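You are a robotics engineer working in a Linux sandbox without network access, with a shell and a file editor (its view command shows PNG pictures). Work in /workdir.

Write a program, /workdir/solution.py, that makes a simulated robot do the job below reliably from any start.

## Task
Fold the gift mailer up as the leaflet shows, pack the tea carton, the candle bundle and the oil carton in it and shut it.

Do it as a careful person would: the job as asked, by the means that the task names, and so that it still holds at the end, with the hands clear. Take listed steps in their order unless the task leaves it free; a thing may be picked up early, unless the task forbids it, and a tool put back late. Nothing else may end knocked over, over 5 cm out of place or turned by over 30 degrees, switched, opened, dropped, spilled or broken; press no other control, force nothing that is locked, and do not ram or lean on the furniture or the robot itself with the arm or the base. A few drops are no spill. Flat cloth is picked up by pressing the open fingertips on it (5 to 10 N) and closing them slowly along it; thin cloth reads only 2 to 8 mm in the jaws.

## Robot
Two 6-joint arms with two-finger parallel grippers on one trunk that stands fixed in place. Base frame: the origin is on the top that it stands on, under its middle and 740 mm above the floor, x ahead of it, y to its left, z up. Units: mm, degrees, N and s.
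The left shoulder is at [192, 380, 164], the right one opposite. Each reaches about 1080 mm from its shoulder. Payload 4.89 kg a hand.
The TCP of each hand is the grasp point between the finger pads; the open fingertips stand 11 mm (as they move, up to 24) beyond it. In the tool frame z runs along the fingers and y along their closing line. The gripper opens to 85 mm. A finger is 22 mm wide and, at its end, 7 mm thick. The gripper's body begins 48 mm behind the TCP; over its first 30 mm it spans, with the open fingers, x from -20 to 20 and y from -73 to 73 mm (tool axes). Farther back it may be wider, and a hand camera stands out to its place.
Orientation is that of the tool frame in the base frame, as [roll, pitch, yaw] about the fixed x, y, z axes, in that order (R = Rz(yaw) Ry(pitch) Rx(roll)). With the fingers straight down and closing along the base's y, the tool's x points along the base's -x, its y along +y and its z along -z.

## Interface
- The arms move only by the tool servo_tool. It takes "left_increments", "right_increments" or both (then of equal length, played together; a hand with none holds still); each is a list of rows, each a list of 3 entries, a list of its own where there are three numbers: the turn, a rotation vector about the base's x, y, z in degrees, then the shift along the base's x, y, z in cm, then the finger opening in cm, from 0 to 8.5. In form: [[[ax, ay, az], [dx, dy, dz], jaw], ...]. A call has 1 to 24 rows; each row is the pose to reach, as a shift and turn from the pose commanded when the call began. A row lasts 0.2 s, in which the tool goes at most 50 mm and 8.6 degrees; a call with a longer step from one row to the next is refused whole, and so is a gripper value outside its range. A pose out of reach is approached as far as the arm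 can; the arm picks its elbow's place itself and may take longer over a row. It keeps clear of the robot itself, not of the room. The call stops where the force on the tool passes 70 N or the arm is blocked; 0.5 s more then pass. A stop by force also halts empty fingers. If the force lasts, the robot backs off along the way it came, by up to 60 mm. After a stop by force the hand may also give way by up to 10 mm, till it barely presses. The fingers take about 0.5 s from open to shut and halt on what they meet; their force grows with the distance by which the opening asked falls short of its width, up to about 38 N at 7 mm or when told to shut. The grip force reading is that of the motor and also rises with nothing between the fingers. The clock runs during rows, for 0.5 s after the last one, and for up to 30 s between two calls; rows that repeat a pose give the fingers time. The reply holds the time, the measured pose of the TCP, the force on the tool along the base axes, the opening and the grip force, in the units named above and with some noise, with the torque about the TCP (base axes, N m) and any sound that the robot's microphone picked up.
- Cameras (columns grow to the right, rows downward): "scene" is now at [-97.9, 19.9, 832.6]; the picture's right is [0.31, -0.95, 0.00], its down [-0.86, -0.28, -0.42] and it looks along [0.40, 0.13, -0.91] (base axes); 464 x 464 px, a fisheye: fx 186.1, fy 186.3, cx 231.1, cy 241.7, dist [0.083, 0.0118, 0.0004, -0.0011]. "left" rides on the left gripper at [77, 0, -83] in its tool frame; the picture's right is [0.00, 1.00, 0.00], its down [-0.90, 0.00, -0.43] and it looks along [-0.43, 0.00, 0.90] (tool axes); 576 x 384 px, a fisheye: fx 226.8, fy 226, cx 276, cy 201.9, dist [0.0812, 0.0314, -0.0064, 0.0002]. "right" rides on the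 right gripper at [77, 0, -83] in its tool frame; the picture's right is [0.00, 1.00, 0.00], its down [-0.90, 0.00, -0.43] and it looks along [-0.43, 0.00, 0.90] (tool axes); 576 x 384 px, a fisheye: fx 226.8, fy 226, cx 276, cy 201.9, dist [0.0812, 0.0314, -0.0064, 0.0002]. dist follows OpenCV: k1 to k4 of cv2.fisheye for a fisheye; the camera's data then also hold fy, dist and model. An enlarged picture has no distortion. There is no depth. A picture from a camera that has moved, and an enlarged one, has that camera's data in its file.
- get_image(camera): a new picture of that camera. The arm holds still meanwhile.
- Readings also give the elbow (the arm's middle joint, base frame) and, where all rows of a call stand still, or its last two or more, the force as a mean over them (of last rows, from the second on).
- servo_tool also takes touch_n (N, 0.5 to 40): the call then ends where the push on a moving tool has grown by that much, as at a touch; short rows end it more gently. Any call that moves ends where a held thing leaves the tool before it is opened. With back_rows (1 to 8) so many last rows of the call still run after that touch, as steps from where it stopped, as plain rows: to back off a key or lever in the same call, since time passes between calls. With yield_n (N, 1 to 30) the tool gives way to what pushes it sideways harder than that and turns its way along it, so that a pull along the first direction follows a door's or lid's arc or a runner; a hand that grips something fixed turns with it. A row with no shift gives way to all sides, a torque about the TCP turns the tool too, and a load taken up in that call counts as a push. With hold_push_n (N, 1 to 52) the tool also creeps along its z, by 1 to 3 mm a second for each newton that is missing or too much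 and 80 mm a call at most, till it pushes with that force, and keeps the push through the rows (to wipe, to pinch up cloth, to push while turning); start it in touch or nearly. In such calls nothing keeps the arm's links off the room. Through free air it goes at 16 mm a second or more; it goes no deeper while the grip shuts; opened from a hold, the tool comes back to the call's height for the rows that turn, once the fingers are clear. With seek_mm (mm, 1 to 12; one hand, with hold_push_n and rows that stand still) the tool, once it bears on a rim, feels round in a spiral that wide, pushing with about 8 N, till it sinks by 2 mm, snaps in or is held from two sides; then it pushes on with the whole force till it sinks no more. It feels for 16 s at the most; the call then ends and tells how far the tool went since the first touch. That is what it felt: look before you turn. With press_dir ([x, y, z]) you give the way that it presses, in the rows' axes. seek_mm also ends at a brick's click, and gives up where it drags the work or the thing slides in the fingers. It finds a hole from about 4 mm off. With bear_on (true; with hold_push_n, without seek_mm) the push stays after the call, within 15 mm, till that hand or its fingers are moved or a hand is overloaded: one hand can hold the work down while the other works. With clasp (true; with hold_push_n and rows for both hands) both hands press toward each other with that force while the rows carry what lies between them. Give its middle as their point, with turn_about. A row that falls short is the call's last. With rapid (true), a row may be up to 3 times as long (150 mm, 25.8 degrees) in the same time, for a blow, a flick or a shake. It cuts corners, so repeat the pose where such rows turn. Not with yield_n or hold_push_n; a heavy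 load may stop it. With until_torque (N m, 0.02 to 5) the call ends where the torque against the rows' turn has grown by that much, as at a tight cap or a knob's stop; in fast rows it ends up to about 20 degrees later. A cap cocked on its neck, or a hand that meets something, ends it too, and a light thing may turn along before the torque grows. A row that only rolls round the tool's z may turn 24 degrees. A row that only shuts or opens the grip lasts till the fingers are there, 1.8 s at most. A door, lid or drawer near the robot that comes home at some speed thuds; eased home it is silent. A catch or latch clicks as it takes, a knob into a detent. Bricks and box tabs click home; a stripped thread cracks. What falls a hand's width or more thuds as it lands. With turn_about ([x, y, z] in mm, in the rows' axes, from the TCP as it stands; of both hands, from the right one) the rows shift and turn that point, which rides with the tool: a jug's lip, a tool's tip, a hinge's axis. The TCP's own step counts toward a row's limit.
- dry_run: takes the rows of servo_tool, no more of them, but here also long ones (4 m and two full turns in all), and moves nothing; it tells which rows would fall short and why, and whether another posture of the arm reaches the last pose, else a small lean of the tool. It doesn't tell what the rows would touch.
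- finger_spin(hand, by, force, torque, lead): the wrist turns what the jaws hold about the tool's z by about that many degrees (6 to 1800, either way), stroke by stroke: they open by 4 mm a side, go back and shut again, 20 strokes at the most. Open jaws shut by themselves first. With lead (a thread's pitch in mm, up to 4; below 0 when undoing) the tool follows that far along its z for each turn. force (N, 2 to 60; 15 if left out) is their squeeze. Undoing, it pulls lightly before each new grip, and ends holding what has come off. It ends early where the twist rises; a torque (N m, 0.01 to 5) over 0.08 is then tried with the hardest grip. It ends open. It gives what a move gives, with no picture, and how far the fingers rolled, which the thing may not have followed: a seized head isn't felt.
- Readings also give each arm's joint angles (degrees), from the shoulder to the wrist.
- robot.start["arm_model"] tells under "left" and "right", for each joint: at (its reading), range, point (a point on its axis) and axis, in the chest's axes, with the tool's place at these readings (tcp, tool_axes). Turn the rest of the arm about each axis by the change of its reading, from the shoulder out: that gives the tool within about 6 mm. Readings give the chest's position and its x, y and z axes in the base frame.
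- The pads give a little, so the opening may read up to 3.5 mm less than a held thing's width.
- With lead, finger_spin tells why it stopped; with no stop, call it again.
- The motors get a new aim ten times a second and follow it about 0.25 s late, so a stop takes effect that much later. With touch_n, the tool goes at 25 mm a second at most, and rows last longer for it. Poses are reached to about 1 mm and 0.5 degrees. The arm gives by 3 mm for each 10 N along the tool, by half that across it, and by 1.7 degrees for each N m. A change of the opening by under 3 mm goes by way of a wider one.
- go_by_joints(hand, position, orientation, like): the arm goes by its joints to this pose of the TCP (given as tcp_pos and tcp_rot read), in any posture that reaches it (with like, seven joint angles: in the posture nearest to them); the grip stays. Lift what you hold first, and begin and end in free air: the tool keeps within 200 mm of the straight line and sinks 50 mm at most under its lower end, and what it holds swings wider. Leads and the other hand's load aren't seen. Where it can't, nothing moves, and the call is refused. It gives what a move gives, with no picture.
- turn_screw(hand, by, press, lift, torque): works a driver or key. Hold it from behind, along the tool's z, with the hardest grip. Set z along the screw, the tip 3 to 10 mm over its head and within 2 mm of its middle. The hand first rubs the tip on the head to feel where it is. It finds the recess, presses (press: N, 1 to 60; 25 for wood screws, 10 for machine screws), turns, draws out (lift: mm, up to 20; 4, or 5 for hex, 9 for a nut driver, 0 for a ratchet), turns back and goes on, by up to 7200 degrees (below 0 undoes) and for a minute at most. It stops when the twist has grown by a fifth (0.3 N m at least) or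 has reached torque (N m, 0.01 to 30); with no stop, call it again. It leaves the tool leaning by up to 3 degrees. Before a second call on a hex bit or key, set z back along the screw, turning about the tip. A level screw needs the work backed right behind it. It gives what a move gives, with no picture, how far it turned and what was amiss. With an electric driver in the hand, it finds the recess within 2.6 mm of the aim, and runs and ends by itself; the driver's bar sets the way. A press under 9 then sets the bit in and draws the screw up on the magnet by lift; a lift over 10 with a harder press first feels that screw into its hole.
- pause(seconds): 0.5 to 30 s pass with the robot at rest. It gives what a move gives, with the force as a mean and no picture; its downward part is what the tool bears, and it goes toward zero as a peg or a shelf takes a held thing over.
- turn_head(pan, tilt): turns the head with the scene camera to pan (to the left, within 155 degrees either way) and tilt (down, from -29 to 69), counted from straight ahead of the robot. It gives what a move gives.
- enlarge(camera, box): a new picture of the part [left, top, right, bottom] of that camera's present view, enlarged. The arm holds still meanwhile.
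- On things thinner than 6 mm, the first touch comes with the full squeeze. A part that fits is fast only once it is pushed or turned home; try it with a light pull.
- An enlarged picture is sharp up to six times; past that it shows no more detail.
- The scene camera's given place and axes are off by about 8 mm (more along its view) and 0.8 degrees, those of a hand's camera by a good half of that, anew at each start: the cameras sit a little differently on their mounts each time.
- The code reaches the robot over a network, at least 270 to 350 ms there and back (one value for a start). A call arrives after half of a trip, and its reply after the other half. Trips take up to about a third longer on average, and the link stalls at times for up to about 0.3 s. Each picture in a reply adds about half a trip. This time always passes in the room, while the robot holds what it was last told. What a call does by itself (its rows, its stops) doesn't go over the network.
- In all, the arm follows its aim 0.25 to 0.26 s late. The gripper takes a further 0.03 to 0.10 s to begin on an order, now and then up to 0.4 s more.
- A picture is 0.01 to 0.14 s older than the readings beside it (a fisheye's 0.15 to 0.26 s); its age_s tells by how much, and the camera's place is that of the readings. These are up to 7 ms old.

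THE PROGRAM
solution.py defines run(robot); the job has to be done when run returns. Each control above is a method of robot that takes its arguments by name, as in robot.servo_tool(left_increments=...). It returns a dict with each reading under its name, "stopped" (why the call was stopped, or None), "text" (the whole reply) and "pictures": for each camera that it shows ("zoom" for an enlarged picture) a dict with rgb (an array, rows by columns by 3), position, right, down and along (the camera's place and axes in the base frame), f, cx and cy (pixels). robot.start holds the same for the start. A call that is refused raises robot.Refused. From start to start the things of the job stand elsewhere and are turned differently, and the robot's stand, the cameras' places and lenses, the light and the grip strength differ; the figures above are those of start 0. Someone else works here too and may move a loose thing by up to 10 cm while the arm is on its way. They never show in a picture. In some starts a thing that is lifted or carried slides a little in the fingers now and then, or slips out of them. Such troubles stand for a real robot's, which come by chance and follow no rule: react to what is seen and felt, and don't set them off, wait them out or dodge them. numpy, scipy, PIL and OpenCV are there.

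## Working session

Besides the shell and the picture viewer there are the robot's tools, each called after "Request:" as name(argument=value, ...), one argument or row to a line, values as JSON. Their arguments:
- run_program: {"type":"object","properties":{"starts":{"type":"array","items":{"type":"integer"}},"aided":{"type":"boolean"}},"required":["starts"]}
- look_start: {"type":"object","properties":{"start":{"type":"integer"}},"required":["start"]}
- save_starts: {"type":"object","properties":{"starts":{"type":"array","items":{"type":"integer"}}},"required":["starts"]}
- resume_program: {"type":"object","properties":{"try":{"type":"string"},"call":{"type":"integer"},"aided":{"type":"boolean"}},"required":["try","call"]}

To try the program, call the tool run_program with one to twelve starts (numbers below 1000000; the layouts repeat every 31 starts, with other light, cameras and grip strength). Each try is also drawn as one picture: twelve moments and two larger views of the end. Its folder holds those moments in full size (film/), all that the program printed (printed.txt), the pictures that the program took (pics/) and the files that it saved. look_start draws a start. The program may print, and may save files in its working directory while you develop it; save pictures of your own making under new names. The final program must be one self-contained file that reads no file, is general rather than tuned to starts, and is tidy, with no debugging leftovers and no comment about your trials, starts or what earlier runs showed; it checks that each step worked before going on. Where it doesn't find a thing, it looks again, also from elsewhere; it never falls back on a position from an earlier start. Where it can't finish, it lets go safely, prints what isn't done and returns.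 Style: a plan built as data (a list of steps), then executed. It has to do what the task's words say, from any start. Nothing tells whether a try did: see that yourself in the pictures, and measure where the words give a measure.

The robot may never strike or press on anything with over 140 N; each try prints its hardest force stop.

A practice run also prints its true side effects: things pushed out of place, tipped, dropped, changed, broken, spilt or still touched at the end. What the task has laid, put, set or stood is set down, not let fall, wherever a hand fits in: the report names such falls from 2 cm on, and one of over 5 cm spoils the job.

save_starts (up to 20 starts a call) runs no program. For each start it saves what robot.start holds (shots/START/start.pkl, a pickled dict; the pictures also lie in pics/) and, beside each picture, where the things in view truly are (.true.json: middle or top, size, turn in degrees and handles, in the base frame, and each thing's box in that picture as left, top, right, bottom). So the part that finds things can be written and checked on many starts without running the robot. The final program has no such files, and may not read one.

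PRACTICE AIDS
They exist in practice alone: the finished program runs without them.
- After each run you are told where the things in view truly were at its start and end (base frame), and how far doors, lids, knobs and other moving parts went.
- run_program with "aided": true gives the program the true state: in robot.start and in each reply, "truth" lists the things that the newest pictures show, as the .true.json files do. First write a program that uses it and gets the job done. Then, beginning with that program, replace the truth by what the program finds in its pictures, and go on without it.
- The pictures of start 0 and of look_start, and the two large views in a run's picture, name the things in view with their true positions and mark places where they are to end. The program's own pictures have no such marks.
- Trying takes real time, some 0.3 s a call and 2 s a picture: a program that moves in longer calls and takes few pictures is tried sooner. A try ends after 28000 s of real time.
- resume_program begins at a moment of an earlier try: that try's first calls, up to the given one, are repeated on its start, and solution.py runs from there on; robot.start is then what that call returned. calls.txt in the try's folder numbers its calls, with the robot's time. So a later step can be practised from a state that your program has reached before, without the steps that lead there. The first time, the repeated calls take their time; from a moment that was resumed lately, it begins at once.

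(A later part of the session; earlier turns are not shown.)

```bash
cd /workdir; cat src/d_job.py src/e_slide.py
```

```text
# ---------------------------------------------------------------- what the robot knows

# Poses in which the left fingertips stand out against the table; the right hand mirrors them.
SHOWN_FINGERS = [((330, 110, 35), 45, 90), ((200, 140, 35), 35, 15), ((330, 330, 35), 35, 0), ((300, 130, 200), 45, 90)]


class Job:
    """The robot, the mailer as last seen, and which hand holds it down."""

    def __init__(self, robot):
        self.rig = Rig(robot)
        self.hands = self.rig.hands
        self.fixes = {camera: np.zeros(6) for camera in (SCENE, LEFT, RIGHT)}
        self.wide, self.clutter, self.site = None, None, None
        self.box, self.angles, self.holder = None, dict.fromkeys(NAMES[1:], 0), None
        self.last_seen = {}

    def park(self, *hands, height=300):
        self.rig.travel({hand: hand.park for hand in hands or self.hands.values()
                         if norm(hand.here.tip - hand.park.tip) > 30}, height)

    def release(self):
        """Lift the hand that holds the mailer down."""
        if self.holder:
            hand, self.holder = self.holder[0], None
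            hand.lift_off()
            self.park(hand, height=220)

    def withdraw(self):
        """Both hands let go, the one that holds the mailer down last."""
        holder, self.holder = self.holder, None
        for hand in sorted(self.hands.values(), key=lambda hand: bool(holder) and hand is holder[0]):
            for move in (hand.back_out, partial(self.park, hand)):
                try:
                    move()
                except Trouble as trouble:
                    print(f'While withdrawing: {trouble}')

    def view(self, camera):
        return View(self.rig.call('get_image', camera=camera)['pictures'][camera], self.fixes[camera])

    def look_round(self, pan=0):
        self.rig.call('turn_head', pan=pan, tilt=65)
        self.wide = self.view(SCENE).sort_colours()

    def close_view(self, points, margin):
        """An enlarged picture of these points, with a margin in pixels."""
        pixels = self.wide.pixels(np.array(points))
        half = np.ptp(pixels, axis=0).max() / 2 + margin
        middle = np.clip((pixels.min(0) + pixels.max(0)) / 2, half, len(self.wide.rgb) - half)
        box = np.rint(np.r_[middle - half, middle + half]).astype(int).tolist()
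        return View(self.rig.call('enlarge', camera=SCENE, box=box)['pictures']['zoom'], self.fixes[SCENE])

    def mailer_view(self, frame, states, margin):
        points = [Shape(self.wide, frame, {**self.angles, **state}).points for state in states]
        return self.close_view(np.vstack(points), margin).sort_colours()

    def best_fit(self, view, frames, states):
        """The best fit from any of these places and states, and the state that is nearest to it."""
        shape = max((fit_shape(view, frame, {**self.angles, **state}) for frame in frames for state in states),
                    key=lambda shape: shape.merit(view).sum())
        return shape, min(states, key=lambda state: sum((shape.angles[name] - state[name]) ** 2 for name in state))

    def look(self, states=({},)):
        """Find the mailer again near where it was, and tell which of these states its hinges are in."""
        if self.box is None:
            return self.search(states)
        view = self.mailer_view(self.box, states, 8)
        shape, state = self.best_fit(view, [self.box], states)
        if shape.trust(view) < 0.86 or not shape.frame.near(self.box, 12, 5):
            view, (x, y, yaw), span = self.mailer_view(self.box, states, 28), self.box.row, np.arange(-125, 126, 5.)
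            frames = [place for guess in (state, states[-1]) for place in search_shape(
                view, self.box, {**self.angles, **guess}, x + span, y + span, yaw + np.arange(-42, 43, 3), 2)]
            frame = self.best_fit(view, [shape.frame] + frames, [state, states[-1]])[0].frame
            view = self.mailer_view(frame, states, 8)
            shape, state = self.best_fit(view, [frame], states)
            if shape.trust(view) < 0.7:
                self.box = None
                raise Trouble('the mailer is not where it was')
        self.box = shape.frame
        self.angles.update(state)
        return state

    def search(self, states):
        """Look for the mailer all over the table, with the head turned several ways if need be."""
        self.withdraw()
        for pan in (0, 30, -30):
            self.look_round(pan)
            frames = [place for state in (states[0], states[-1])[:len(states)] for place in search_shape(
                self.wide, Frame(200, 0, 0), {**self.angles, **state},
                np.arange(-60, 520, 10.), np.arange(-560, 561, 10.), np.arange(-180, 180, 4), 3)]
            for frame in frames:
                view = self.mailer_view(frame, states, 8)
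                shape, _ = self.best_fit(view, [frame], states)
                if shape.trust(view) > 0.8:
                    self.box = shape.frame
                    if pan:
                        self.look_round()
                    return self.look(states)
        raise Trouble('the mailer is nowhere to be seen')

    def hover(self, hand, key, height=200):
        """Bring a hand to a key pose over the mailer, and make sure that the mailer has stayed."""
        before = self.box
        hand.travel(before.key(*key), height)
        self.look()
        if not self.box.near(before, 12, 6):
            raise Trouble('the mailer has moved')
        return self.box


def calibrate(job):
    """Correct the given places of all three cameras by where they see the fingertips."""
    job.park(height=380)
    job.look_round()
    sightings = {camera: [] for camera in job.fixes}
    for (x, y, z), lean, to in SHOWN_FINGERS:
        job.rig.travel({hand: Key(vec(x, y * hand.side, z), aim(180, lean, to * hand.side))
                        for hand in job.hands.values()}, 150)
        job.rig.pause(0.5)
        for hand in job.hands.values():
            views = {SCENE: job.close_view([hand.tip], 30)}
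            if len(sightings[hand.name]) < 2:
                views[hand.name] = job.view(hand.name)
            for camera, view in views.items():
                seen = fingertips_seen(view, hand.tip, hand.measured()[1])
                if seen is not None and (camera == SCENE or norm(seen - hand.tip) < 13):
                    sightings[camera].append((view, hand.tip, view.pixels(seen)))
    job.park()
    for camera, seen in sightings.items():
        fix, errors = camera_fix(seen)
        if camera == SCENE and np.sum(errors < 2.5) < 5:
            raise Trouble('the fingertips are not seen well')
        job.fixes[camera] = fix
    job.look_round()

# ---------------------------------------------------------------- moving the mailer about
# The planner takes poses as rows (x, y, yaw) and points as complex numbers.

HALF_OUTLINE = [152 - 127j, 242 - 56j, 242 + 56j, 147 + 200j, 82 + 311j]
CORNERS = np.array(HALF_OUTLINE + [-p.conjugate() for p in HALF_OUTLINE] + [-128j, 311j])
# Points of the flat blank's edge, each with the heading along which a finger can push there.
PUSH_POINTS = [(30 - 128j, 90), (70 - 128j, 90), (110 - 127j, 90), (205 - 56j, 90), (205 + 56j, 270),
               (152 - 92j, 180), (238 + 0j, 180), (152 + 92j, 180), (137 + 171j, 147), (146 + 200j, 180),
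               (82 + 288j, 180), (117 + 232j, 251), (20 + 311j, 270), (60 + 311j, 270)]
PUSH_POINTS += [(-p.conjugate(), 180 - way) for p, way in PUSH_POINTS]
BLANK_MIDDLE, BLANK_SPREAD = 61j, 155

# Where the back wall is raised, the way from there to where the rest is done, and how far out the mailer may rest.
Site = namedtuple('Site', 'back route main far')


def table_reaches(job, x):
    """Feel with a fingertip, away from the blank, whether the table goes on that far."""
    hand = job.hands[RIGHT if job.box.c[1] > 0 else LEFT]
    spot, R = vec(x, 230 * hand.side, 0), aim(-90 * hand.side)
    hand.travel(Key(spot + Z * 100, R))
    hand.go(Key(spot + Z * 16, R))
    touched = hand.go(Key(spot - Z * 8, R, 0, 3), touch_n=3)
    hand.lift_off()
    job.park(hand)
    return touched


def choose_site(job):
    """Work in front of the trunk: close to it if the table ends soon or the leaflet stands there."""
    ahead = np.arange(300, 600, 5.)
    free = min(ahead[job.clutter.clearance(ahead[:, None] + 1j * np.arange(-150, 151, 25)) <= 0], default=600)
    if free < 540:
        route = [Frame(370, 300, -30), Frame(330, 230, -70), Frame(262, 150, -90)]
        return Site(Frame(385, 320, 0), route, Frame(np.clip(free - 145, 255, 300), 0, -90), 400)
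    if table_reaches(job, 395):
        return Site(Frame(290, -15, 0), [], Frame(315, 0, -90), 365)
    return Site(Frame(280, -15, 0), [], Frame(272, 0, -90), 315)


def world(poses, points):
    return (poses[..., :1] + 1j * poses[..., 1:2]) + np.exp(1j * np.radians(poses[..., 2:])) * np.asarray(points)


def arm_room(side, wrists, near, far=760):
    """The mm to spare with the wrist of the arm on that side over these points."""
    base = 60 + 420j * side
    reach = abs(wrists - base)
    nearest_mast = base + (wrists - base) * np.clip((-base * np.conj(wrists - base)).real / reach ** 2, 0, 1)
    return np.minimum.reduce([reach - near, far - reach, abs(wrists - 150 + 400j * side) - 200, abs(wrists) - 155,
                              abs(nearest_mast) - 75, wrists.real + 70, 425 - wrists.real]).min(-1)


def front_room(poses, clutter, far):
    """The mm to spare for raising the front wall with the blank in these poses."""
    def at(*points):
        return world(poses, points)

    wall, left_base = at(*[u + v for u in (-152, -76, 0, 76, 152) for v in (-128j, -61j, 0)]), 60 + 420j
    x, y, yaw = np.moveaxis(poses, -1, 0)
    return np.minimum.reduce([
        arm_room(-1, at(-30 - 140j, -30 - 61j), 300, 770), abs(at(150 + 50j, 70 - 61j) - left_base).min(-1) - 265,
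        far + 20 - at(-30 - 145j, 45 + 25j).real.max(-1), abs(at(-107 - 135j, -107 - 61j)).min(-1) - 110,
        abs(wall).min(-1) - 75, abs(wall - left_base).min(-1) - 105, clutter.clearance(at(-150j)) - 50,
        x - 130, y + 40, (45 - abs(wrap(yaw - 10))) * 3])


def pushed(poses, point, way, lengths):
    """The poses after that point of the edge has been pushed by these lengths."""
    along = np.exp(1j * np.radians(way))
    bend = (np.conj(point - BLANK_MIDDLE) * along).imag / BLANK_SPREAD ** 2
    pole = BLANK_MIDDLE + 1j * along / bend
    angles = np.sign(bend) * lengths / abs(point - pole)
    middles = world(poses, pole * (1 - np.exp(1j * angles)))
    return np.stack([middles.real, middles.imag, poses[..., 2:] + np.degrees(angles)], -1)


def plan_push(box, clutter, far):
    """The first of the few pushes that best bring the front wall within reach: hand, point, heading, length."""
    poses, firsts, costs = box.row[None], None, np.zeros(1)
    lengths = np.arange(0, 321, 32.)
    least = min(10, clutter.clearance(world(box.row, CORNERS)) - 5)
    limit = max(far - 20, world(box.row, BLANK_MIDDLE)[0].real + 5)
    best_cost, best = np.inf, None
    for depth in range(5):
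        grown = []
        for number, (point, way) in enumerate(PUSH_POINTS):
            after = pushed(poses, point, way, lengths)
            along = np.exp(1j * np.radians(after[..., 2:] + way))
            finger = world(after, [point]) - 10 * along
            free = np.minimum.reduce([
                (clutter.clearance(world(after, CORNERS)) - least) * 2, clutter.clearance(finger) - 50,
                after[..., 0] + 20, (limit - world(after, [BLANK_MIDDLE])[..., 0].real) * 4])
            rooms = np.minimum.accumulate([np.minimum(free, arm_room(
                side, finger, np.where((along * np.conj(finger - 60 - 420j * side)).real > 0, 150, 275)))
                for side in (1, -1)], 2)
            i, j = np.nonzero((rooms.max(0) > 0) & (lengths > 0))
            tightness = np.maximum(0, 30 - rooms.max(0)[i, j]) * (1.5 if depth else 0.7)
            first = firsts[i] if depth else np.c_[rooms.argmax(0)[i, j], np.full(len(j), number), j]
            grown.append((after[i, j], first, costs[i] + 40 + lengths[j] / 20 + tightness))
        poses, firsts, costs = (np.concatenate(part) for part in zip(*grown))
        if not len(poses):
            break
        short = np.maximum(0, 30 - front_room(poses, clutter, far))
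        totals = costs + 1.5 * short + 10 * np.maximum(0, short - 25)
        if totals.min() < best_cost:
            best_cost, best = totals.min(), firsts[totals.argmin()]
        if best_cost < costs.min() + 40:
            break
        order = np.argsort(costs + 0.3 * np.hypot(poses[:, 0] - 250, poses[:, 1] - 220) + 0.5 * short)
        keep = order[np.sort(np.unique(np.round(poses[order] / (25, 25, 12)), axis=0, return_index=True)[1])][:1200]
        poses, firsts, costs = poses[keep], firsts[keep], costs[keep]
    if best is None:
        raise Trouble('no hand can push the blank')
    return (LEFT, RIGHT)[best[0]], *PUSH_POINTS[best[1]], lengths[best[2]]


def push(job, name, point, way, length):
    """Push the flat blank at its edge with the shut fingertips."""
    hand, box, edge, along = job.hands[name], job.box, vec(point.real, point.imag, 0), toward(way)
    frames = [Frame(*row) for row in pushed(box.row, point, way, np.linspace(0, length, int(length / 20) + 1))]

    def comfort(camera):
        ease = min(hand.ease(frame.key(edge, aim(camera))) for frame in frames)
        from_mast = min(norm(frame(edge + toward(camera) * 80)) for frame in frames)
        return 4 * min(45, ease) + min(180, from_mast)

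    camera = max(way, way + 180, key=comfort)

    def key(frame, back, z, step=45):
        out = frame(edge) - hand.base
        R = aim(camera, 32 * ramp(norm(out), 280, 152), heading(out) - frame.yaw)
        return frame.key(vec(*behind(edge - along * back, along, R)[:2], z + droop(R)), R, 0, step)

    job.park(hand.other)
    hand.travel(key(box, 16, 110), 130)
    hand.go(key(box, 16, 22))
    hand.lower(key(box, 16, 6, 12))
    for back in (14, 8, 3):
        hand.go(key(box, back, 1, 3))
    for part in np.array_split(np.array(frames), int(length / 45) + 1):
        if norm(hand.force[:2]) > 6 or hand.tip[2] - droop(hand.R) > 2.6 and hand.force[2] > 2:
            break
        try:
            hand.go(*[key(frame, 0, 1, 7) for frame in part])
        except Trouble:
            break
        job.box = part[-1]
    here = hand.here
    hand.go(here._replace(tip=here.tip - job.box.R @ along * 4 + Z * 8, step=6), here._replace(tip=here.tip + Z * 110))
    job.park(hand)


def bring_within_reach(job):
    for _ in range(10):
        if front_room(job.box.row, job.clutter, job.site.far) > 0:
            return
        push(job, *plan_push(job.box, job.clutter, job.site.far))
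        job.look()
    raise Trouble('the blank does not come within reach')


def carry(job, name, u, frames):
    """Pinch the raised front wall and slide the mailer along these frames."""
    hand = job.hands[name]
    job.release()
    job.park(hand.other)

    def key(frame, z, gap, step=45):
        return frame.key((u, -62, z), aim(180), gap, step)

    box = job.hover(hand, ((u, -66, 130), aim(180), 50))
    hand.go(key(box, 90, 50))
    hand.lower(key(box, 36, 50, 25))
    hand.go(key(box, 36, 12), *[key(box, 36, 0)] * 3)
    keys = []
    for goal in frames:
        count = int(abs(wrap(goal.yaw - box.yaw)) / 15) + 1
        keys += [key(box.between(goal, (i + 1) / count), 36, 0, 22) for i in range(count)]
        box = goal
    job.box = box
    hand.go(*keys, degrees=5, holding=True)
    hand.go(key(box, 36, 12), key(box, 36, 45), key(box, 40, 45), key(box, 160, 45))
    job.park(hand)
    job.look()


def to_back_site(job):
    goal, (x, y, yaw) = job.site.back, job.box.row
    if not job.box.near(goal, 20, 6):
        y = max(y, 260) if job.site.route else min(y, 150)
        halfway = Frame(max(x, 200) if job.site.route else goal.c[0], y, wrap(yaw) / 2)
        carry(job, LEFT, 70, [halfway, goal] if norm(job.box.c - goal.c) > 110 else [goal])
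    if not job.box.near(goal, 20, 6):
        raise Trouble('the mailer did not follow the hand')


def to_main_site(job):
    goal = job.site.main
    if job.site.route and not job.box.near(goal, 150, 45):
        carry(job, LEFT, 70, job.site.route + [goal])
    if not job.box.near(goal, 15, 6):
        carry(job, RIGHT, 0, [goal])
    if not job.box.near(goal, 15, 6):
        raise Trouble('the mailer did not follow the hand')
```

```bash
cd /workdir; cat src/f_fold.py src/g_pack.py
```

```text
# ---------------------------------------------------------------- folding the walls

# A hand that holds the mailer down: the spot on its floor, the tool's pose, and a pose to lean into low down.
Hold = namedtuple('Hold', 'hand spot R tucked', defaults=(None,))
DWELL = 5


def hold_down(job, hold):
    if job.holder and job.holder[1] is hold:
        return
    job.release()
    hand = job.hands[hold.hand]

    def key(spot, R, z, step=45):
        return Key(vec(*spot, CARD + droop(R) + z), R, 0, step)

    box = job.hover(hand, key(hold.spot, hold.R, 140), 220)
    hand.go(box.key(*key(hold.spot, hold.R, 85)))
    hand.lower(box.key(*key(hold.spot, hold.R, 6, 20)))
    last = box.key(*key(*(hold.tucked or (hold.spot, hold.R)), 4))
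    hand.go(last)
    job.holder = hand, hold
    hand.press(40, 4, bear_on=True)
    if abs(hand.tip[2] + 4 - last.tip[2]) > 4.5 or hand.force[2] < 25:
        raise Trouble('the hand does not bear on the floor of the mailer')
    job.look()
    if not job.box.near(box, 10, 5):
        raise Trouble('the mailer has moved')


def leaning(box, out, camera, point, lean, skew=0, step=12):
    """The leading corner of the fingertips at this point, with the wrist leaning out along that heading."""
    R = aim(camera + skew, lean, out + skew)
    return box.key(behind(point, Z * 0.5 - toward(out), R), R, 0, step)


def behind_wall(box, out, camera, hinge, angle, radius, lean, step=12):
    """The fingertips against the outer face of a wall that stands at this angle."""
    R, face = aim(camera, lean, out), toward(out) * -sin(angle) + Z * cos(angle)
    point = hinge + (toward(out) * cos(angle) + Z * sin(angle)) * radius - face * CARD / 2
    return box.key(behind(point, Z * 0.5 - toward(out) if angle <= 90 else face, R), R, 0, step)


def lift_edge(box, hand, edge, out, camera, radius, top, force=9):
    """Push on the edge of a flat flap and lift it by friction, so that it stays up far enough to get under it."""
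    R, outward = aim(camera), box.R @ toward(out)
    start = vec(*edge, 0) + toward(out) * 15
    hand.go(box.key(start + Z * 110, R), box.key(start + Z * 22, R))
    hand.lower(box.key(start + Z * 6, R, 0, 12))
    hand.go(box.key(start + Z * 2, R, 0, 4))
    hand.press(3, 6)
    distance = (hand.tip - box(start)) @ outward + 8 + force / 2.6
    for _ in range(6):
        hand.press(3, max(2, int(distance / 2)), -outward * distance)
        missing = force - hand.force @ outward
        if missing < 2.5:
            break
        distance = min(4, missing / 2.2)
    else:
        raise Trouble('the fingers do not meet the edge of the flap')
    here = hand.here
    hand.go(*[here._replace(tip=here.tip + (Z * sin(angle) - outward * (1 - cos(angle))) * radius)
              for angle in np.linspace(0, top, int(top / 2.4) + 1)[1:]],
            hold_push_n=force, press_dir=(-outward * cos(top / 2) - Z * sin(top / 2)).tolist())
    tip = hand.here.tip
    hand.go(Key(tip + outward * 20 + Z * 8, here.R, 0, 8), Key(vec(*(tip + outward * 55)[:2], 45), here.R))


def overfold(box, hand, key, inward, top):
    """Fold a wall far past upright and wait, so that it springs back to upright."""
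    hand.go(*[key(angle) for angle in (100, 115, 130)], *[key(angle, 2.5) for angle in (140, 150, top + 3)])
    onward = box.R @ (inward * sin(top) + Z * cos(top))
    for _ in range(4):
        short = (key(top).tip - hand.tip) @ onward
        if short < 1 or norm(hand.force) > 35:
            break
        hand.shift(onward * min(5, short * 1.3), 4)
    hand.rig.pause(DWELL)
    hand.go(*[key(angle) for angle in (140, 120, 100, 90)])


def raise_front(job):
    hand, box, u = job.hands[RIGHT], job.box, -30

    def under(v, z, step):
        return leaning(box, -90, 180, vec(u, -v, z), 40, 0, step)

    def key(angle, step=12):
        lean = np.interp(angle, [70, 90, 110, 130, 150], [40, 35, 25, 15, 10])
        return behind_wall(box, -90, 180, vec(u, -61.5, 1.5), angle, 54 - 6 * ramp(angle, 35, 110), lean, step)

    hand.travel(box.key((u, -170, 130), aim(180)))
    if job.angles['front'] < 15:
        lift_edge(box, hand, (u, -128), -90, 180, 67, 48)
    hand.go(under(142, 32, 30), under(135, 10, 12), under(123, 11, 6), under(117, 22, 6), key(35), key(70), key(90))
    overfold(box, hand, key, Y, 150)
    hand.shift(box.R @ vec(-10, -25, 110), 3)
    job.park(hand)


def under_lid(box, v, z, lean, skew, step=20):
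    """The left fingertips behind the back wall; near the trunk the wrist has to lean outward too."""
    room = ramp(box.c[0], 380, 290)
    return leaning(box, 90, 180, vec(35 * room, v, z), lean, -skew * room, step)


def swing_lid(job):
    """Get under the tuck flap and swing the lid up with the back wall, which then stays half up."""
    hand, box = job.hands[LEFT], job.box
    under, u = partial(under_lid, box), 35 * ramp(box.c[0], 380, 290)

    def arc(angle, radius, step=25):
        return under(61.5 + radius * cos(angle), 1.5 + radius * sin(angle), 42, 25 * ramp(angle, 100, 40), step)

    hand.travel(box.key((u, 326, 150), aim(180)))
    if job.angles['tuck'] < 12:
        lift_edge(box, hand, (u, 311), 90, 180, 62, 66)
    hand.go(under(325, 40, 40, 25), under(319, 11, 40, 25, 15), under(305, 12, 40, 25, 6), arc(7, 238, 8),
            arc(13, 231, 12), *[arc(angle, 228 + 0.08 * angle) for angle in range(20, 101, 10)],
            *[arc(angle, 237, 40) for angle in (90, 75, 60, 45)], arc(38, 280, 40), under(320, 170, 42, 25, 40))


def raise_back(job):
    """Fold the back wall over from below the lid."""
    hand, box = job.hands[LEFT], job.box
    under, hinge = partial(under_lid, box), vec(35 * ramp(box.c[0], 380, 290), 61.5, 1.5)
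    hand.travel(under(320, 170, 42, 25, 45), 170)
    hand.go(under(280, 20, 50, 25, 40), under(170, 20, 50, 25, 40), under(135, 26, 50, 25, 15),
            under(110, 38, 50, 20, 15), under(85, 50, 50, 10, 15), under(63, 54, 50, 0, 15))
    overfold(box, hand, lambda angle, step=12: behind_wall(box, 90, 180, hinge, angle, 53, 48, step), -Y, 161)
    hand.go(under(120, 35, 50, 15), under(200, 35, 50, 25, 30), under(290, 120, 30, 25, 45),
            box.key((hinge[0], 300, 300), aim(180)))
    job.park(hand)


def side_hand(job, side):
    """The hand at that side of the mailer, the sign of u there, and the heading outward."""
    return job.hands[side], SIDES[side], 90 - 90 * SIDES[side]


def step_aside(job, side):
    hand, sign, out = side_hand(job, side)
    key = job.box.key((230 * sign, 0, 190), aim(45 * sign - 90, 10, out))
    if norm(hand.here.tip - key.tip) > 10:
        hand.travel(key, 190)


def fold_ear(job, side, end):
    """Sweep the ear of the front (-1) or back (1) wall round into the box."""
    (hand, sign, out), box = side_hand(job, side), job.box

    def pose(angle):
        if end > 0:
            low = ramp(angle, 60, -40)
            return aim(out + 25 * low * sign, 28 + 17 * low, out + 25 * low * sign)
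        camera = out + sign * (min(angle, 130) - 90)
        return aim(camera, 11 if 10 < angle < 80 else 15, camera)

    def key(angle, z, clear=0, radius=45, step=12):
        along, onward = vec(sign * cos(angle), -end * sin(angle), 0), vec(-sign * sin(angle), -end * cos(angle), 0)
        R = pose(angle)
        tip = behind(vec(94 * sign, 61.5 * end, 0) + along * radius - onward * (CARD / 2 + clear), onward, R)
        return box.key((*tip[:2], z + droop(R)), R, 0, step)

    step_aside(job, side)
    if end > 0:
        hand.go(box.key((165 * sign, 30, 100), pose(90)), key(0, 70, 0, 100, 45), key(-40, 12, 0, 95, 30),
                key(-42, 8, 12, 80, 20), key(-42, 7, 10, 50))
    else:
        hand.go(box.key((165 * sign, 0, 100), pose(90)), key(-35, 85, 14, 45, 45), key(-35, 7, 12, 45, 30))
    hand.go(*[key(*row) for row in ((-30, 7), (-15, 7), (0, 7), (15, 9), (30, 13), (50, 17), (70, 19))])
    hand.go(*[key(*row) for row in ((90, 19), (110, 18), (130, 17), (156, 16))])
    job.rig.pause(DWELL)
    hand.go(*[key(*row) for row in ((140, 12), (120, 8), (100, 6), (80, 6))],
            box.key((135 * sign, 15 * end, 45), pose(90)), box.key((160 * sign, 25 * (end > 0), 100), pose(90)))
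    step_aside(job, side)


def square_walls(job, side):
    """Nudge the back and the front wall upright, so that the side walls can close over their ears."""
    (hand, sign, out), box = side_hand(job, side), job.box
    R, beside = aim(out - 40 * sign, 52, 90 - 40 * sign), box.key((230 * sign, 0, 140), aim(out - 45 * sign, 15, out))

    def back(u, v, z, step=30):
        return box.key(behind(vec(u * sign, v, z), Z * 0.5 - Y, R), R, 0, step)

    def front(v, z, step=30):
        return leaning(box, -90, out, vec(60 * sign, -v, z), 10, 0, step)

    way = [back(240, 110, 70, 45), back(175, 120, 22), back(110, 115, 22), back(72, 85, 38)]
    hand.go(*way, back(70, 61, 42, 5))
    hand.go(*way[::-1], beside, front(90, 130, 45), front(90, 52), front(61, 52, 6))
    hand.go(front(90, 52), front(90, 130), beside)


def under_side(job, side, u, z, lean, skew, step=20):
    _, sign, out = side_hand(job, side)
    return leaning(job.box, out, -90, vec(u * sign, 0, z), lean, skew * sign, step)


def swing_side(job, side):
    """Swing the side wall up from its far edge, so that it stays half up."""
    (hand, sign, out), under = side_hand(job, side), partial(under_side, job, side)

    def arc(angle, step=20):
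        radius = np.interp(angle, [11, 18, 25, 45, 65], [126, 120, 116, 111, 108])
        return under(98.5 + radius * cos(angle), 1.5 + radius * sin(angle), 40, 36 * ramp(angle, 90, 40), step)

    step_aside(job, side)
    if job.angles[side + ' inner'] < 15:
        lift_edge(job.box, hand, (238.3 * sign, 0), out, -90, 68, 66)
    hand.go(under(252, 40, 40, 36), under(246, 11, 40, 36, 15), under(232, 12, 40, 36, 6), arc(11, 8), arc(18, 12),
            *map(arc, range(25, 116, 10)), *[arc(angle, 40) for angle in (90, 75, 60)], under(215, 110, 40, 36, 30))
    step_aside(job, side)


def raise_side(job, side):
    """Push the half raised side wall upright from outside."""
    hand, under = job.hands[side], partial(under_side, job, side)
    step_aside(job, side)
    if job.angles[hand.other.name + ' outer'] < 80 or job.angles[side + ' top'] > 10:
        square_walls(job, side)
    hand.go(under(230, 60, 50, 36, 40), under(185, 18, 50, 36, 30), under(150, 22, 50, 36),
            under(125, 36, 48, 29, 15), under(110, 48, 42, 13, 15), under(99, 58, 35, 0, 15))


def roll_side(job, side):
    """One finger keeps the outer wall up while the other rolls the inner wall in; then press the tabs home."""
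    (hand, sign, out), box = side_hand(job, side), job.box
    clicks = job.rig.clicks

    def ray(angle):
        return toward(out) * cos(angle) + Z * sin(angle)

    def key(angle, radius, lean, outside):
        touch = vec(97 * sign, 0, 69.5) + ray(min(165, angle - 15)) * 7 + ray(angle) * radius + ray(angle - 90) * 5.5
        gap = np.clip((outside - touch[0] * sign) / cos(lean) - 3.5, 0, 75)
        return box.key(touch + ray(-lean) * (gap / 2 + 3.5), aim(-90, lean, out), gap, 8)

    def pinch(gap, u=95, step=45):
        return box.key((u * sign, 20, 26), aim(-90, 28, -90), gap, step)

    hand.go(leaning(box, out, -90, vec(98 * sign, 0, 80), 35, 0, 8), *[key(*row) for row in (
        (120, 12, 32, 110), (135, 12, 30, 112), (150, 13, 28, 112), (165, 15, 27, 110), (180, 17, 27, 106),
        (195, 20, 27, 103))])
    hand.go(*[key(*row) for row in ((210, 26, 24, 102), (225, 32, 16, 101), (240, 40, 8, 101), (255, 45, 3, 101))])
    hand.go(box.key((90 * sign, 0, 26), aim(-90), 25), pinch(25, 90))
    for force in (20, 28, 36, 0, 20, 32, 45):
        if job.rig.clicks >= clicks + 2:
            break
        if not force or hand.gap > 20:
            hand.go(pinch(14, step=2), *[pinch(0)] * 3)
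            hand.go(pinch(8), pinch(8))
        if force:
            hand.press(force, 6)
    here = hand.here
    hand.go(*[Key(here.tip + Z * 4, here.R, 30)] * 2, Key(here.tip + Z * 90, here.R, 30))
    step_aside(job, side)

# ---------------------------------------------------------------- packing

# bridge: the widest gap in its colour, in cells; edges: where its outline lies, as a share of its height;
# grip: how far above its underside the fingertips take it. It is set down at place, tilted toward a heading
# so that the knuckles clear the walls.
Item = namedtuple('Item', 'name size colour bridge edges grip place tilt to')
CANDLES = Item('candle bundle', vec(110, 40, 21), yellow, 45, 0.3, 4.5, Frame(-20, -30, 0), 20, 90)
TEA = Item('tea carton', vec(104, 52, 19), green, 12, 0.5, 9, Frame(-20, 28, 0), 19, -90)
OIL = Item('oil carton', vec(78, 27, 24), purple, 12, 0.5, 10, Frame(63, 2, 90), 19, 180)
GOODS = CANDLES, TEA, OIL
# Places from which the left hand's camera overlooks the table beside the arm; the right hand mirrors them.
LOOKOUTS = [(270, 650), (380, 520), (70, 760), (330, 250)]
GROUND = 8


def overlook(job, items):
    """Look for these items with the hand cameras, first on the side where they or the mailer were seen."""
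    found = {}
    side = job.last_seen.get(items[0].name, job.box).c[1]
    for hand in sorted(job.hands.values(), key=lambda hand: -hand.side * side):
        for x, y in LOOKOUTS:
            spot = vec(x, y * hand.side, 240)
            hand.travel(Key(spot, aim(-90 * hand.side if y > 400 else 180), 85), 240)
            view = job.view(hand.name)
            for item in items:
                seen = find_item(view, item, spot, 380, GROUND)
                if seen and seen[1] < found.get(item.name, (None, 6))[1]:
                    found[item.name] = seen
            if len(found) == len(items):
                job.last_seen.update({name: seen[0] for name, seen in found.items()})
                return hand
        job.park(hand)
    raise Trouble('not seen: ' + ', '.join(item.name for item in items if item.name not in found))


def survey(job):
    """Find the mailer, the goods and what else stands about."""
    job.look()
    job.park(overlook(job, GOODS))
    job.look_round()
    job.clutter = Clutter(job.wide, np.array([job.last_seen[item.name](item.size * (a, b, 0) / 2)
                                              for item in GOODS for a in (-1, 1) for b in (-1, 1)]))
    job.site = choose_site(job)


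def grasp_for(hand, place):
    """The item's frame, turned to suit the wrist, and the tool's pose in it: near the arm's base it leans away."""
    out = place.c - hand.base
    place = max(place, Frame(*place.c[:2], place.yaw + 180), key=lambda frame: hand.ease(frame.key((0, 0, 0), aim(0))))
    return place, aim(0, 28 * ramp(norm(out), 285, 190) * (norm(out) < 268), 180 * (place.R[:, 0] @ out < 0))


def clenched(key, width):
    """The same TCP with the fingers told to shut harder than on a thing of this width."""
    return key._replace(tip=key.tip + key.R[:, 2] * (tip_length(width - 10) - tip_length(width)), gap=width - 10)


def pick(job, item):
    """Take the item up; tell the hand and the tool's pose relative to the item."""
    place, width = job.last_seen[item.name], item.size[1]
    hand = job.hands[LEFT if place.c[1] > 0 else RIGHT]
    for _ in range(4):
        place, R = grasp_for(hand, place)
        hand.travel(place.key(Z * 15 - R[:, 2] * 110, R, width + 24), 150)
        job.rig.pause(0.5)
        seen = find_item(job.view(hand.name), item, place.c, 220, GROUND)
        if seen is None or seen[1] > 6:
            job.park(hand)
            overlook(job, [item])
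            raise Trouble(f'the {item.name} has moved')
        before, place = place, grasp_for(hand, seen[0])[0]
        job.last_seen[item.name] = place
        if seen[1] < 2.5 and place.near(before, 12, 8):
            break
    hand.go(place.key(Z * 45 - R[:, 2] * 5, R, width + 24))
    hand.go(place.key(Z * (droop(R) - 3), R, width + 24, 3), touch_n=3)
    ground = hand.tip[2] - droop(R)
    if ground > 12:
        raise Trouble(f'a finger came down on the {item.name}')
    hand.believe()
    key = place.key(Z * (ground + max(item.grip, droop(R) + 1)), R, width + 24)
    hand.go(key, key._replace(gap=width + 6), *[clenched(key, width)] * 3)
    if not width - 5 < hand.opening < width + 4:
        raise Trouble(f'the {item.name} is not between the fingers')
    return hand, R


def put_in(job, item):
    hand, grasp = pick(job, item)
    if grasp[2, 2] > -0.999:
        put_aside(job, hand, item, grasp)
        hand, grasp = pick(job, item)
    width = item.size[1]

    def key(box, half_turn, back, step):
        tilt, low_side = turn(toward(item.to + 90) * item.tilt), toward(item.to) * width / 2
        R = tilt @ turn(Z * (item.place.yaw + half_turn)) @ grasp
        tip = item.place.c + Z * CARD + low_side + tilt @ (Z * item.grip - low_side)
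        return clenched(box.key(tip - R[:, 2] * back, R, width, step), width)

    half_turn = max(0, 180, key=lambda angle: hand.ease(key(job.box, angle, 0, 0)))
    try:
        hand.shift(Z * 25, 3, holding=True)
        beside = Key(job.box(-190 * hand.side, -20, 120), key(job.box, half_turn, 0, 0).R, width - 10, 40)
        hand.go(*hand.route(beside._replace(tip=beside.tip - Z * 55), 60, 280), beside, holding=True)
        job.look()
        if not job.box.near(job.site.main, 110, 30):
            raise Trouble('the mailer has moved')
        hand.go(key(job.box, half_turn, 110, 40), key(job.box, half_turn, 75, 25), holding=True)
        hand.believe()
        hand.go(key(job.box, half_turn, 14, 15), touch_n=8, holding=True)
        hand.go(key(job.box, half_turn, -4, 3), touch_n=3, holding=True)
    finally:
        if hand.opening > width - 6 and hand.tip[2] > 30:
            put_aside(job, hand, item, grasp)
    if hand.opening < width - 6 or hand.opening > width + 6:
        raise Trouble(f'the {item.name} did not go in')
    here = Key(hand.tip + Z * 1.5, hand.R, width + 6)
    hand.go(*[here] * 4)
    hand.go(here._replace(tip=here.tip - here.R[:, 2] * 30, step=10), here._replace(tip=here.tip - here.R[:, 2] * 130))
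    step_aside(job, hand.name)


def put_aside(job, hand, item, grasp):
    """Set what the hand holds down beside the mailer, where it can be taken with the hand upright."""
    width, spot = item.size[1], vec(300, 255 * hand.side, 0)
    place = Frame(*spot[:2], heading(spot - hand.base) + 180 * (grasp[0, 2] > -0.01))
    low = norm((hand.tip - job.box.c)[:2]) > 240
    hand.shift(Z * 25 if low else -hand.R[:, 2] * max(0, 130 - hand.tip[2]), 3, holding=True)
    hand.go(*hand.route(place.key(Z * 40, grasp, width - 10, 30), 55 if low else 120, 300), holding=True)
    hand.go(place.key(Z * 0, grasp, width - 10, 3), touch_n=3, holding=True)
    job.last_seen[item.name] = place
    hand.go(*[Key(hand.tip, hand.R, width + 20)] * 4)
    hand.lift_off()


def is_packed(job, item):
    """Whether the item lies on the mailer's floor, clear of where the wings and the tuck flap go."""
    job.look()
    view = job.close_view([job.box(u, v, 20) for u in (-130, 130) for v in (-100, 100)], 4)
    seen = find_item(view, item, job.box.c, 130, CARD)
    if not seen:
        return False
    corners = job.box.local(seen[0](item.size * [(a, b, 0) for a in (-0.5, 0.5) for b in (-0.5, 0.5)]))
    return seen[1] < 8 and abs(corners[:, :2]).max(0)[0] < 86 and abs(corners[:, 1]).max() < 64
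```

```bash
cd /workdir; cat src/h_lid.py src/i_plan.py; cat mk.sh lg.sh; cat dev/dbg.py
```

```text
# ---------------------------------------------------------------- the lid
# Lid angles are slopes here: 0 lies flat behind the box, 90 stands upright, 180 is shut.

LID_HINGE, LID_LENGTH, WORKING_SLOPE = vec(0, 65, 69.4), 119.5, 58


def slope(angle):
    return vec(0, cos(angle), sin(angle))


def astride(hand, angle):
    """The tool with its wrist up that slope, closing across it, and its camera toward the hand's own side."""
    return aim(90 + 90 * hand.side, 90 - angle, 90)


def on_tuck(box, hand, lid, tuck, gap=0, back=0, step=25):
    """The fingers astride the free edge of the tuck flap."""
    R = turn(slope(lid + tuck + 90) * 15 * hand.side) @ astride(hand, lid + tuck)
    return box.key(LID_HINGE + slope(lid) * LID_LENGTH + slope(lid + tuck) * 28 - R[:, 2] * back, R, gap, step)


def pinch_tuck(job, hand):
    lid, tuck = job.angles['back'] + job.angles['lid'], job.angles['tuck']
    hand.travel(job.box.key((-120 * hand.side, 150, 290), astride(hand, lid + tuck), 70), 290)
    box = job.hover(hand, on_tuck(Frame(0, 0, 0), hand, lid, tuck, 70, 82), 250)
    key = partial(on_tuck, box, hand, lid, tuck)
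    hand.go(key(70), key(10), *[key(0)] * 3)
    hand.go(on_tuck(box, hand, WORKING_SLOPE, 0))


def fold_wing(job, side):
    """The other hand holds the lid by its tuck flap while this one folds the wing over."""
    hand, sign, out = side_hand(job, side)
    step_aside(job, side)
    pinch_tuck(job, hand.other)
    box, R, face = job.box, aim(20 * sign - 90, 40, out + 20 * sign), slope(WORKING_SLOPE + 90)

    def key(angle, radius=45, clear=0, step=14):
        along, onward = X * sign * cos(angle) + face * sin(angle), face * cos(angle) - X * sign * sin(angle)
        point = LID_HINGE + slope(WORKING_SLOPE) * 66 + X * sign * 87 + along * radius - onward * (CARD / 2 + clear)
        return box.key(behind(point, onward, R), R, 0, step)

    hand.go(box.key((220 * sign, 60, 170), R), key(0, 110, 25, 30), key(0, 42, 22), *map(key, range(0, 81, 20)))
    hand.go(key(100), key(120), key(135), key(152, step=5))
    job.rig.pause(DWELL)
    hand.go(*map(key, (135, 115, 95, 75)), box.key((220 * sign, 30, 170), R))
    step_aside(job, side)
    hand.other.go(*[on_tuck(box, hand.other, WORKING_SLOPE, 0, 60, back) for back in (0, 82)],
                  box.key((-220 * sign, 120, 280), astride(hand.other, WORKING_SLOPE)))
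    step_aside(job, hand.other.name)


def hold_wall(job, side):
    """Bear on the top of a side wall with both fingertips, well apart."""
    hand, sign, out = side_hand(job, side)
    R, gap = aim(out, 18, out), 55
    tip = vec(104 * sign, -22, 71)
    box = job.hover(hand, (tip + (40 * sign, 0, 70), R, gap), 190)
    hand.go(box.key(tip + Z * 25, R, gap))
    hand.lower(box.key(tip + Z * 6, R, gap, 10))
    job.holder = hand, None
    hand.press(30, 5, bear_on=True)
    if abs(hand.tip[2] - tip[2]) > 7 or hand.force[2] < 18:
        raise Trouble('the hand does not bear on the wall')


def fold_tuck(job):
    hand = job.hands[RIGHT]
    pinch_tuck(job, hand)
    key = partial(on_tuck, job.box, hand)
    hand.go(*[key(WORKING_SLOPE + (30 - WORKING_SLOPE) * share, 125 * share) for share in np.linspace(0, 1, 9)[1:]])
    job.rig.pause(DWELL)
    hand.go(*[key(30 + 45 * share, 125 - 55 * share) for share in np.linspace(0, 1, 7)[1:]])
    hand.go(key(75, 70, 50), key(75, 70, 70), key(75, 70, 70, 57))


def shut_lid(job):
    """One finger tips the lid over, the other steers the tuck flap in behind the front wall."""
    hand, box = job.hands[RIGHT], job.box

    def on_lid(lid, wrist, gap=0, along=83.5, step=12):
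        touch = LID_HINGE + slope(lid) * along - slope(lid + 90) * CARD / 2
        return box.key(touch + slope(wrist + 90) * gap / 2, astride(hand, wrist), gap, step)

    def on_both(lid, tuck):
        corner = LID_HINGE + slope(lid) * LID_LENGTH
        rear = corner - slope(lid) * 36 - slope(lid + 90) * CARD / 2
        front = corner + slope(lid + tuck) * 36 - slope(lid + tuck + 90) * CARD / 2
        return box.key((rear + front) / 2, astride(hand, lid + tuck / 2 - 90), norm(front - rear), 12)

    hand.go(box.key((30, 20, 290), astride(hand, 100)), box.key((0, 150, 260), astride(hand, 75)),
            on_lid(46, 60, 0, 140, 30), on_lid(48, 60, 0, 98, 30))
    hand.go(*[on_lid(lid, 58, 0, 95) for lid in (60, 75, 90, 105, 115)])
    hand.go(on_lid(122, 58, 0, 88), on_lid(128, 62), on_lid(134, 68, 68))
    hand.go(*[on_both(138, tuck) for tuck in (80, 95, 105, 114)])
    hand.go(*[on_both(lid, 112) for lid in (145, 150, 155, 160)])
    hand.go(*[on_lid(lid, wrist, 65) for lid, wrist in ((160, 120), (160, 100), (162, 78), (170, 78), (177, 78))])
    hand.press(12, 6)
    hand.shift(Z * 60, 4)
    step_aside(job, RIGHT)
    job.release()

# ---------------------------------------------------------------- the plan

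Step = namedtuple('Step', 'name acts check', defaults=(None,))
TRIES = 4

FRONT_HOLD = Hold(LEFT, (45, 25), aim(45, 27, 15))
BACK_HOLD = Hold(RIGHT, (-20, -28), aim(-90), ((-20, -37), aim(-90, 16, -90)))
LEFT_HOLD = Hold(LEFT, (-30, 0), aim(180, 18, 180))
RIGHT_HOLD = Hold(RIGHT, (30, 0), aim(0, 18, 0))
INNER_LEFT_HOLD = Hold(LEFT, (-45, 0), aim(180, 8, 180))


def act(function, *arguments):
    return lambda job: function(job, *arguments)


def shows(names, *rows):
    """A check: of these states of these hinges, the picture shows the last."""
    states = [dict(zip(names, np.atleast_1d(row))) for row in rows]
    return lambda job: job.look(states) is states[-1]


def ear_step(side, end, hold):
    name = f"{side} {'back' if end > 0 else 'front'} ear"
    return Step(f'fold the {name} in', [to_main_site, act(hold_down, hold), act(fold_ear, side, end)],
                shows([name], -42, -10, 20, 45, 82))


def side_steps(side, hold):
    hinges, prepare = [side + ' outer', side + ' top', side + ' inner'], [to_main_site, act(hold_down, hold)]
    return [Step(f'swing the {side} wall up', [*prepare, act(swing_side, side)],
                 shows(hinges, (0, 0, 0), (3, 0, 24), (36, 0, 26))),
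            Step(f'roll the {side} wall in and lock its tabs', [*prepare, act(raise_side, side), act(roll_side, side)],
                 shows(hinges, (36, 0, 26), (51, 20, 45), (51, 42, 65), (90, 82, 97)))]


def pack_step(item):
    return Step(f'pack the {item.name}', [Job.release, to_main_site, act(put_in, item)], act(is_packed, item))


def wing_step(side):
    return Step(f'fold the {side} wing in', [to_main_site, act(fold_wing, side)], shows([side + ' wing'], 0, 25, 50, 89))


PLAN = [
    Step('set the camera right', [calibrate]),
    Step('find the mailer and the goods', [survey]),
    Step('raise the front wall', [bring_within_reach, act(hold_down, FRONT_HOLD), raise_front, Job.release],
         shows(['front', 'left front ear', 'right front ear'], 0 * Z, (18, 0, 0), (40, 0, 0), (60, 0, 0), (83, -10, -10))),
    Step('swing the lid up', [to_back_site, act(hold_down, BACK_HOLD), swing_lid],
         shows(['back', 'lid', 'tuck'], (0, 0, 0), (3, 0, 20), (8, 12, 17), (31, 18, 17))),
    Step('raise the back wall', [to_back_site, act(hold_down, BACK_HOLD), raise_back, Job.release],
         shows(['back', 'lid', 'tuck', 'left back ear', 'right back ear'],
               (31, 18, 17, 0, 0), (45, 3, 15, 0, 0), (65, -15, 8, -15, -15), (86, -30, 6, -42, -42))),
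    ear_step(RIGHT, 1, LEFT_HOLD),
    ear_step(RIGHT, -1, LEFT_HOLD),
    ear_step(LEFT, 1, RIGHT_HOLD),
    ear_step(LEFT, -1, RIGHT_HOLD),
    *side_steps(LEFT, RIGHT_HOLD),
    *side_steps(RIGHT, INNER_LEFT_HOLD),
    *map(pack_step, GOODS),
    wing_step(RIGHT),
    wing_step(LEFT),
    Step('tuck the flap in and shut the lid', [to_main_site, act(hold_wall, LEFT), fold_tuck, shut_lid],
         shows(['lid', 'tuck'], (-30, 6), (-28, 70), (0, 70), (25, 70), (50, 70), (70, 80), (92, 88))),
]


def carry_out(job, step):
    """Do a step till its check passes; after a trouble the hands withdraw, and it begins with a fresh look."""
    troubled = False
    for _ in range(TRIES):
        try:
            if troubled and step.check and step.check(job):
                return True
            for action in step.acts:
                action(job)
            if not step.check or step.check(job):
                return True
            troubled = False
            print(f'It did not work to {step.name}.')
        except Trouble as trouble:
            troubled = True
            print(f'Trouble while trying to {step.name}: {trouble}.')
            job.withdraw()
    return False


def run(robot):
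    job = Job(robot)
    for number, step in enumerate(PLAN):
        if not carry_out(job, step):
            print('Not done: ' + '; '.join(left.name for left in PLAN[number:]) + '.')
            break
    else:
        print('The mailer is folded, packed and shut.')
    job.withdraw()
#!/bin/bash
# mk.sh            -> final program; mk.sh 'python' -> with development add-on and these settings
cd /workdir; cat src/*.py | python3 -c "
import sys,re; print(re.sub(r'\n+# -------','\n\n\n# -------',sys.stdin.read()),end='')" > solution.py
if [ $# -gt 0 ]; then cat dev/dbg.py >> solution.py; echo "$1" >> solution.py; fi
python3 -m py_compile solution.py
#!/bin/bash
for d in runs/$1_*; do echo "== $d"; grep -v "heard click, click$" $d/log.txt | awk '/ ok /&&!/pack|shut|goods|camera/{next} {print}' | cut -c1-${2:-130} | sed 's/  */ /g; s/, /,/g'; done


# ================= development add-on
import json,builtins
_log=open('log.txt','w',buffering=1)
def print(*a):
    builtins.print(*a,file=_log)
    if str(a[0]).startswith(('Not done','The mailer','Trouble','It did')): builtins.print(*a)
TN={'front wall':'front','back wall':'back','tuck flap':'tuck','lid':'lid'}
for _s in SIDES:
    for _a,_b in (('front ear',)*2,('back ear',)*2,('lid wing','wing'),('outer wall','outer'),('wall top','top'),('inner wall','inner')): TN[f'{_s} {_a}']=f'{_s} {_b}'
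class D: site=None; T={}; n=-1; job=None; verbose=0; film=0; first=None; last=None; fix=None; setup=None; tag=''
def _note(r):
    D.n+=1
    for t in r.get('truth') or []: D.T[t['name'].replace('gift mailer ','')]=dict(t,n=D.n)
def tbox():
    t=D.T['gift mailer']; return Frame(*t['centre'][:2],t['yaw'])
def hinges(all=True):
    ab=lambda n:''.join(w[0] for w in TN[n].replace('wing','G').split()).upper()
    return ' '.join(f"{ab(n)}{t['now']:.0f}" for n,t in sorted(D.T.items()) if n in TN and (all or t['n']==D.n) and abs(t['now'])>0.5 and abs(t['now']-D.shown.get(n,0))>2.5 and not D.shown.update({n:t['now']}))
D.shown={}
def state():
    if 'gift mailer' not in D.T: return ''
    m=D.T['gift mailer']; return f"{m['centre'][0]:.0f},{m['centre'][1]:.0f},y{m['yaw']:.0f}"+(f" t{m['tilt']}" if m['tilt'] else '')+' '+hinges()
def goods():
    if 'gift mailer' not in D.T: return ''
    B=tbox(); return ' | '.join(f"{n[:3]} {np.round(B.local(vec(*t['centre']))).astype(int).tolist()} y{wrap(t['yaw']-B.yaw):.0f} t{t['tilt']}" for n,t in D.T.items() if n in [i.name for i in GOODS] and norm(B.local(vec(*t['centre'])))<200)
_call=Rig.call
def call(self,control,**k):
    r=_call(self,control,**k); _note(r)
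    for a,b in r.items():
        if 'out of reach' in a: print(f'  [{D.n}] SHORT',a[:5],str(b)[:110])
    if r.get('stopped') and 'as much as was asked' not in r['stopped']: print(f'  [{D.n}] STOP',r['stopped'][:100])
    if r.get('heard'): print(f'  [{D.n}] heard',r['heard'])
    if r.get('pictures') and control in('enlarge','get_image') and r.get('truth'):
        j=D.job; json.dump(dict(tag=D.tag,cam='zoom' if control=='enlarge' else k['camera'],truth=r['truth'],fix=j.fixes,angles=j.angles,box=None if j.box is None else j.box.row,read={a:b for a,b in self.reading.items() if 'tcp' in a or 'gap' in a}),open(f'snap_{D.n:03d}.json','w'),default=lambda a:np.asarray(a).tolist())
    if D.film and control=='servo_tool' and D.job.box is not None:
        D.job.close_view([D.job.box(u,v,z) for u in(-D.film,D.film) for v in(-100,180) for z in(0,150)],5)
    if D.verbose and control=='servo_tool' and D.job.box is not None:
        B=D.job.box; o=f"  [{D.n}]"
        for h in self.hands.values():
            if h.name+'_increments' in k or D.verbose>1: o+=f" {h.name[0].upper()}:{','.join('%.0f'%x for x in B.local(h.tip))} F({','.join('%.0f'%x for x in h.force@B.R)}) g{h.opening:.0f}"
        print(o,'touch'*bool(r['stopped']),'|',state())
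    return r
Rig.call=call
_look=Job.look
def look(self,states=({},)):
    n=D.n; s=_look(self,states); e=(self.box.row-tbox().row) if 'gift mailer' in D.T else 0*Z; e[2]=wrap(e[2])
    if len(states)>1 or abs(e).max()>2.5 or D.n>n+1 or not D.T: print(f"  [{D.n}] look{D.n-n} err {e.round(1).tolist() if D.T else self.box.row.round().tolist()} {[int(a) for a in s.values()]} | {state()}")
    return s
Job.look=look
_plan=plan_push
def plan_push(*a):
    r=_plan(*a); print(f'  [{D.n}] push',*r,'from',a[0].row.round().tolist()); return r
_find=find_item
def find_item(view,item,*a):
    r=_find(view,item,*a); t=D.T.get(item.name)
    if r is None: print(f'  [{D.n}] no',item.name[:3])
    elif t:
        e=r[0].row-(*t['centre'][:2],t['yaw']); e[2]=(e[2]+90)%180-90
        if D.verbose or abs(e).max()>5 or r[1]>2.5: print(f'  [{D.n}] find',item.name[:3],e.round(0).tolist(),round(r[1],1))
    return r
_out=carry_out
def carry_out(job,step):
    D.tag=step.name; ok=_out(job,step); print(f"[{D.n}] t={job.rig.reading['clock']:.0f} {'ok' if ok else 'FAILED'} {step.name}",goods() if 'pack' in step.name or 'shut' in step.name else [f.round(1 if c!=SCENE else 2).tolist() for c,f in job.fixes.items()] if 'camera' in step.name else job.site.main.row if 'goods' in step.name and ok else '')
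    return ok
_init=Job.__init__
def init(self,robot):
    _init(self,robot); D.job=self; _note(robot.start)
Job.__init__=init
_run=run
def run(robot):
    names=[s.name for s in PLAN]; idx=lambda w:[i for i,n in enumerate(names) if w in n][0]
    if D.last: del PLAN[idx(D.last)+1:]
    if D.first:
        def resume(job):
            job.fixes=dict(zip(job.fixes,np.array(D.fix))); job.wide=job.view(SCENE).sort_colours(); job.box=tbox()
            job.angles.update({TN[n]:t['now'] for n,t in D.T.items() if n in TN and abs(t['now'])>2})
            job.last_seen={i.name:Frame(*D.T[i.name]['centre'][:2],D.T[i.name]['yaw']) for i in GOODS if i.name in D.T}
            for h in job.hands.values():
                if h.gap<1.5: h.gap=0
            job.clutter=Clutter(job.wide,[]); job.site=D.site or choose_site(job)
            if D.setup: D.setup(job)
        PLAN[:idx(D.first)]=[Step('resume',[resume])]
    _run(robot)
def stage(level,holder=None):
    def su(job):
        a=job.angles; a.update(dict.fromkeys(a,0))
        if level>=1: a.update({'front':83,'left front ear':-10,'right front ear':-10})
        if level>=2: a.update({'left back ear':-42,'right back ear':-42,'back':86,'lid':-30,'tuck':6})
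        if level>=3: a.update({n:82 for n in a if 'ear' in n})
        for k,s in enumerate((LEFT,RIGHT)):
            if level>=4+k: a.update({s+' outer':90,s+' top':82,s+' inner':97})
            if level>=7-k: a[s+' wing']=89
        if holder: job.holder=job.hands[holder.hand],holder
    D.setup=su
```

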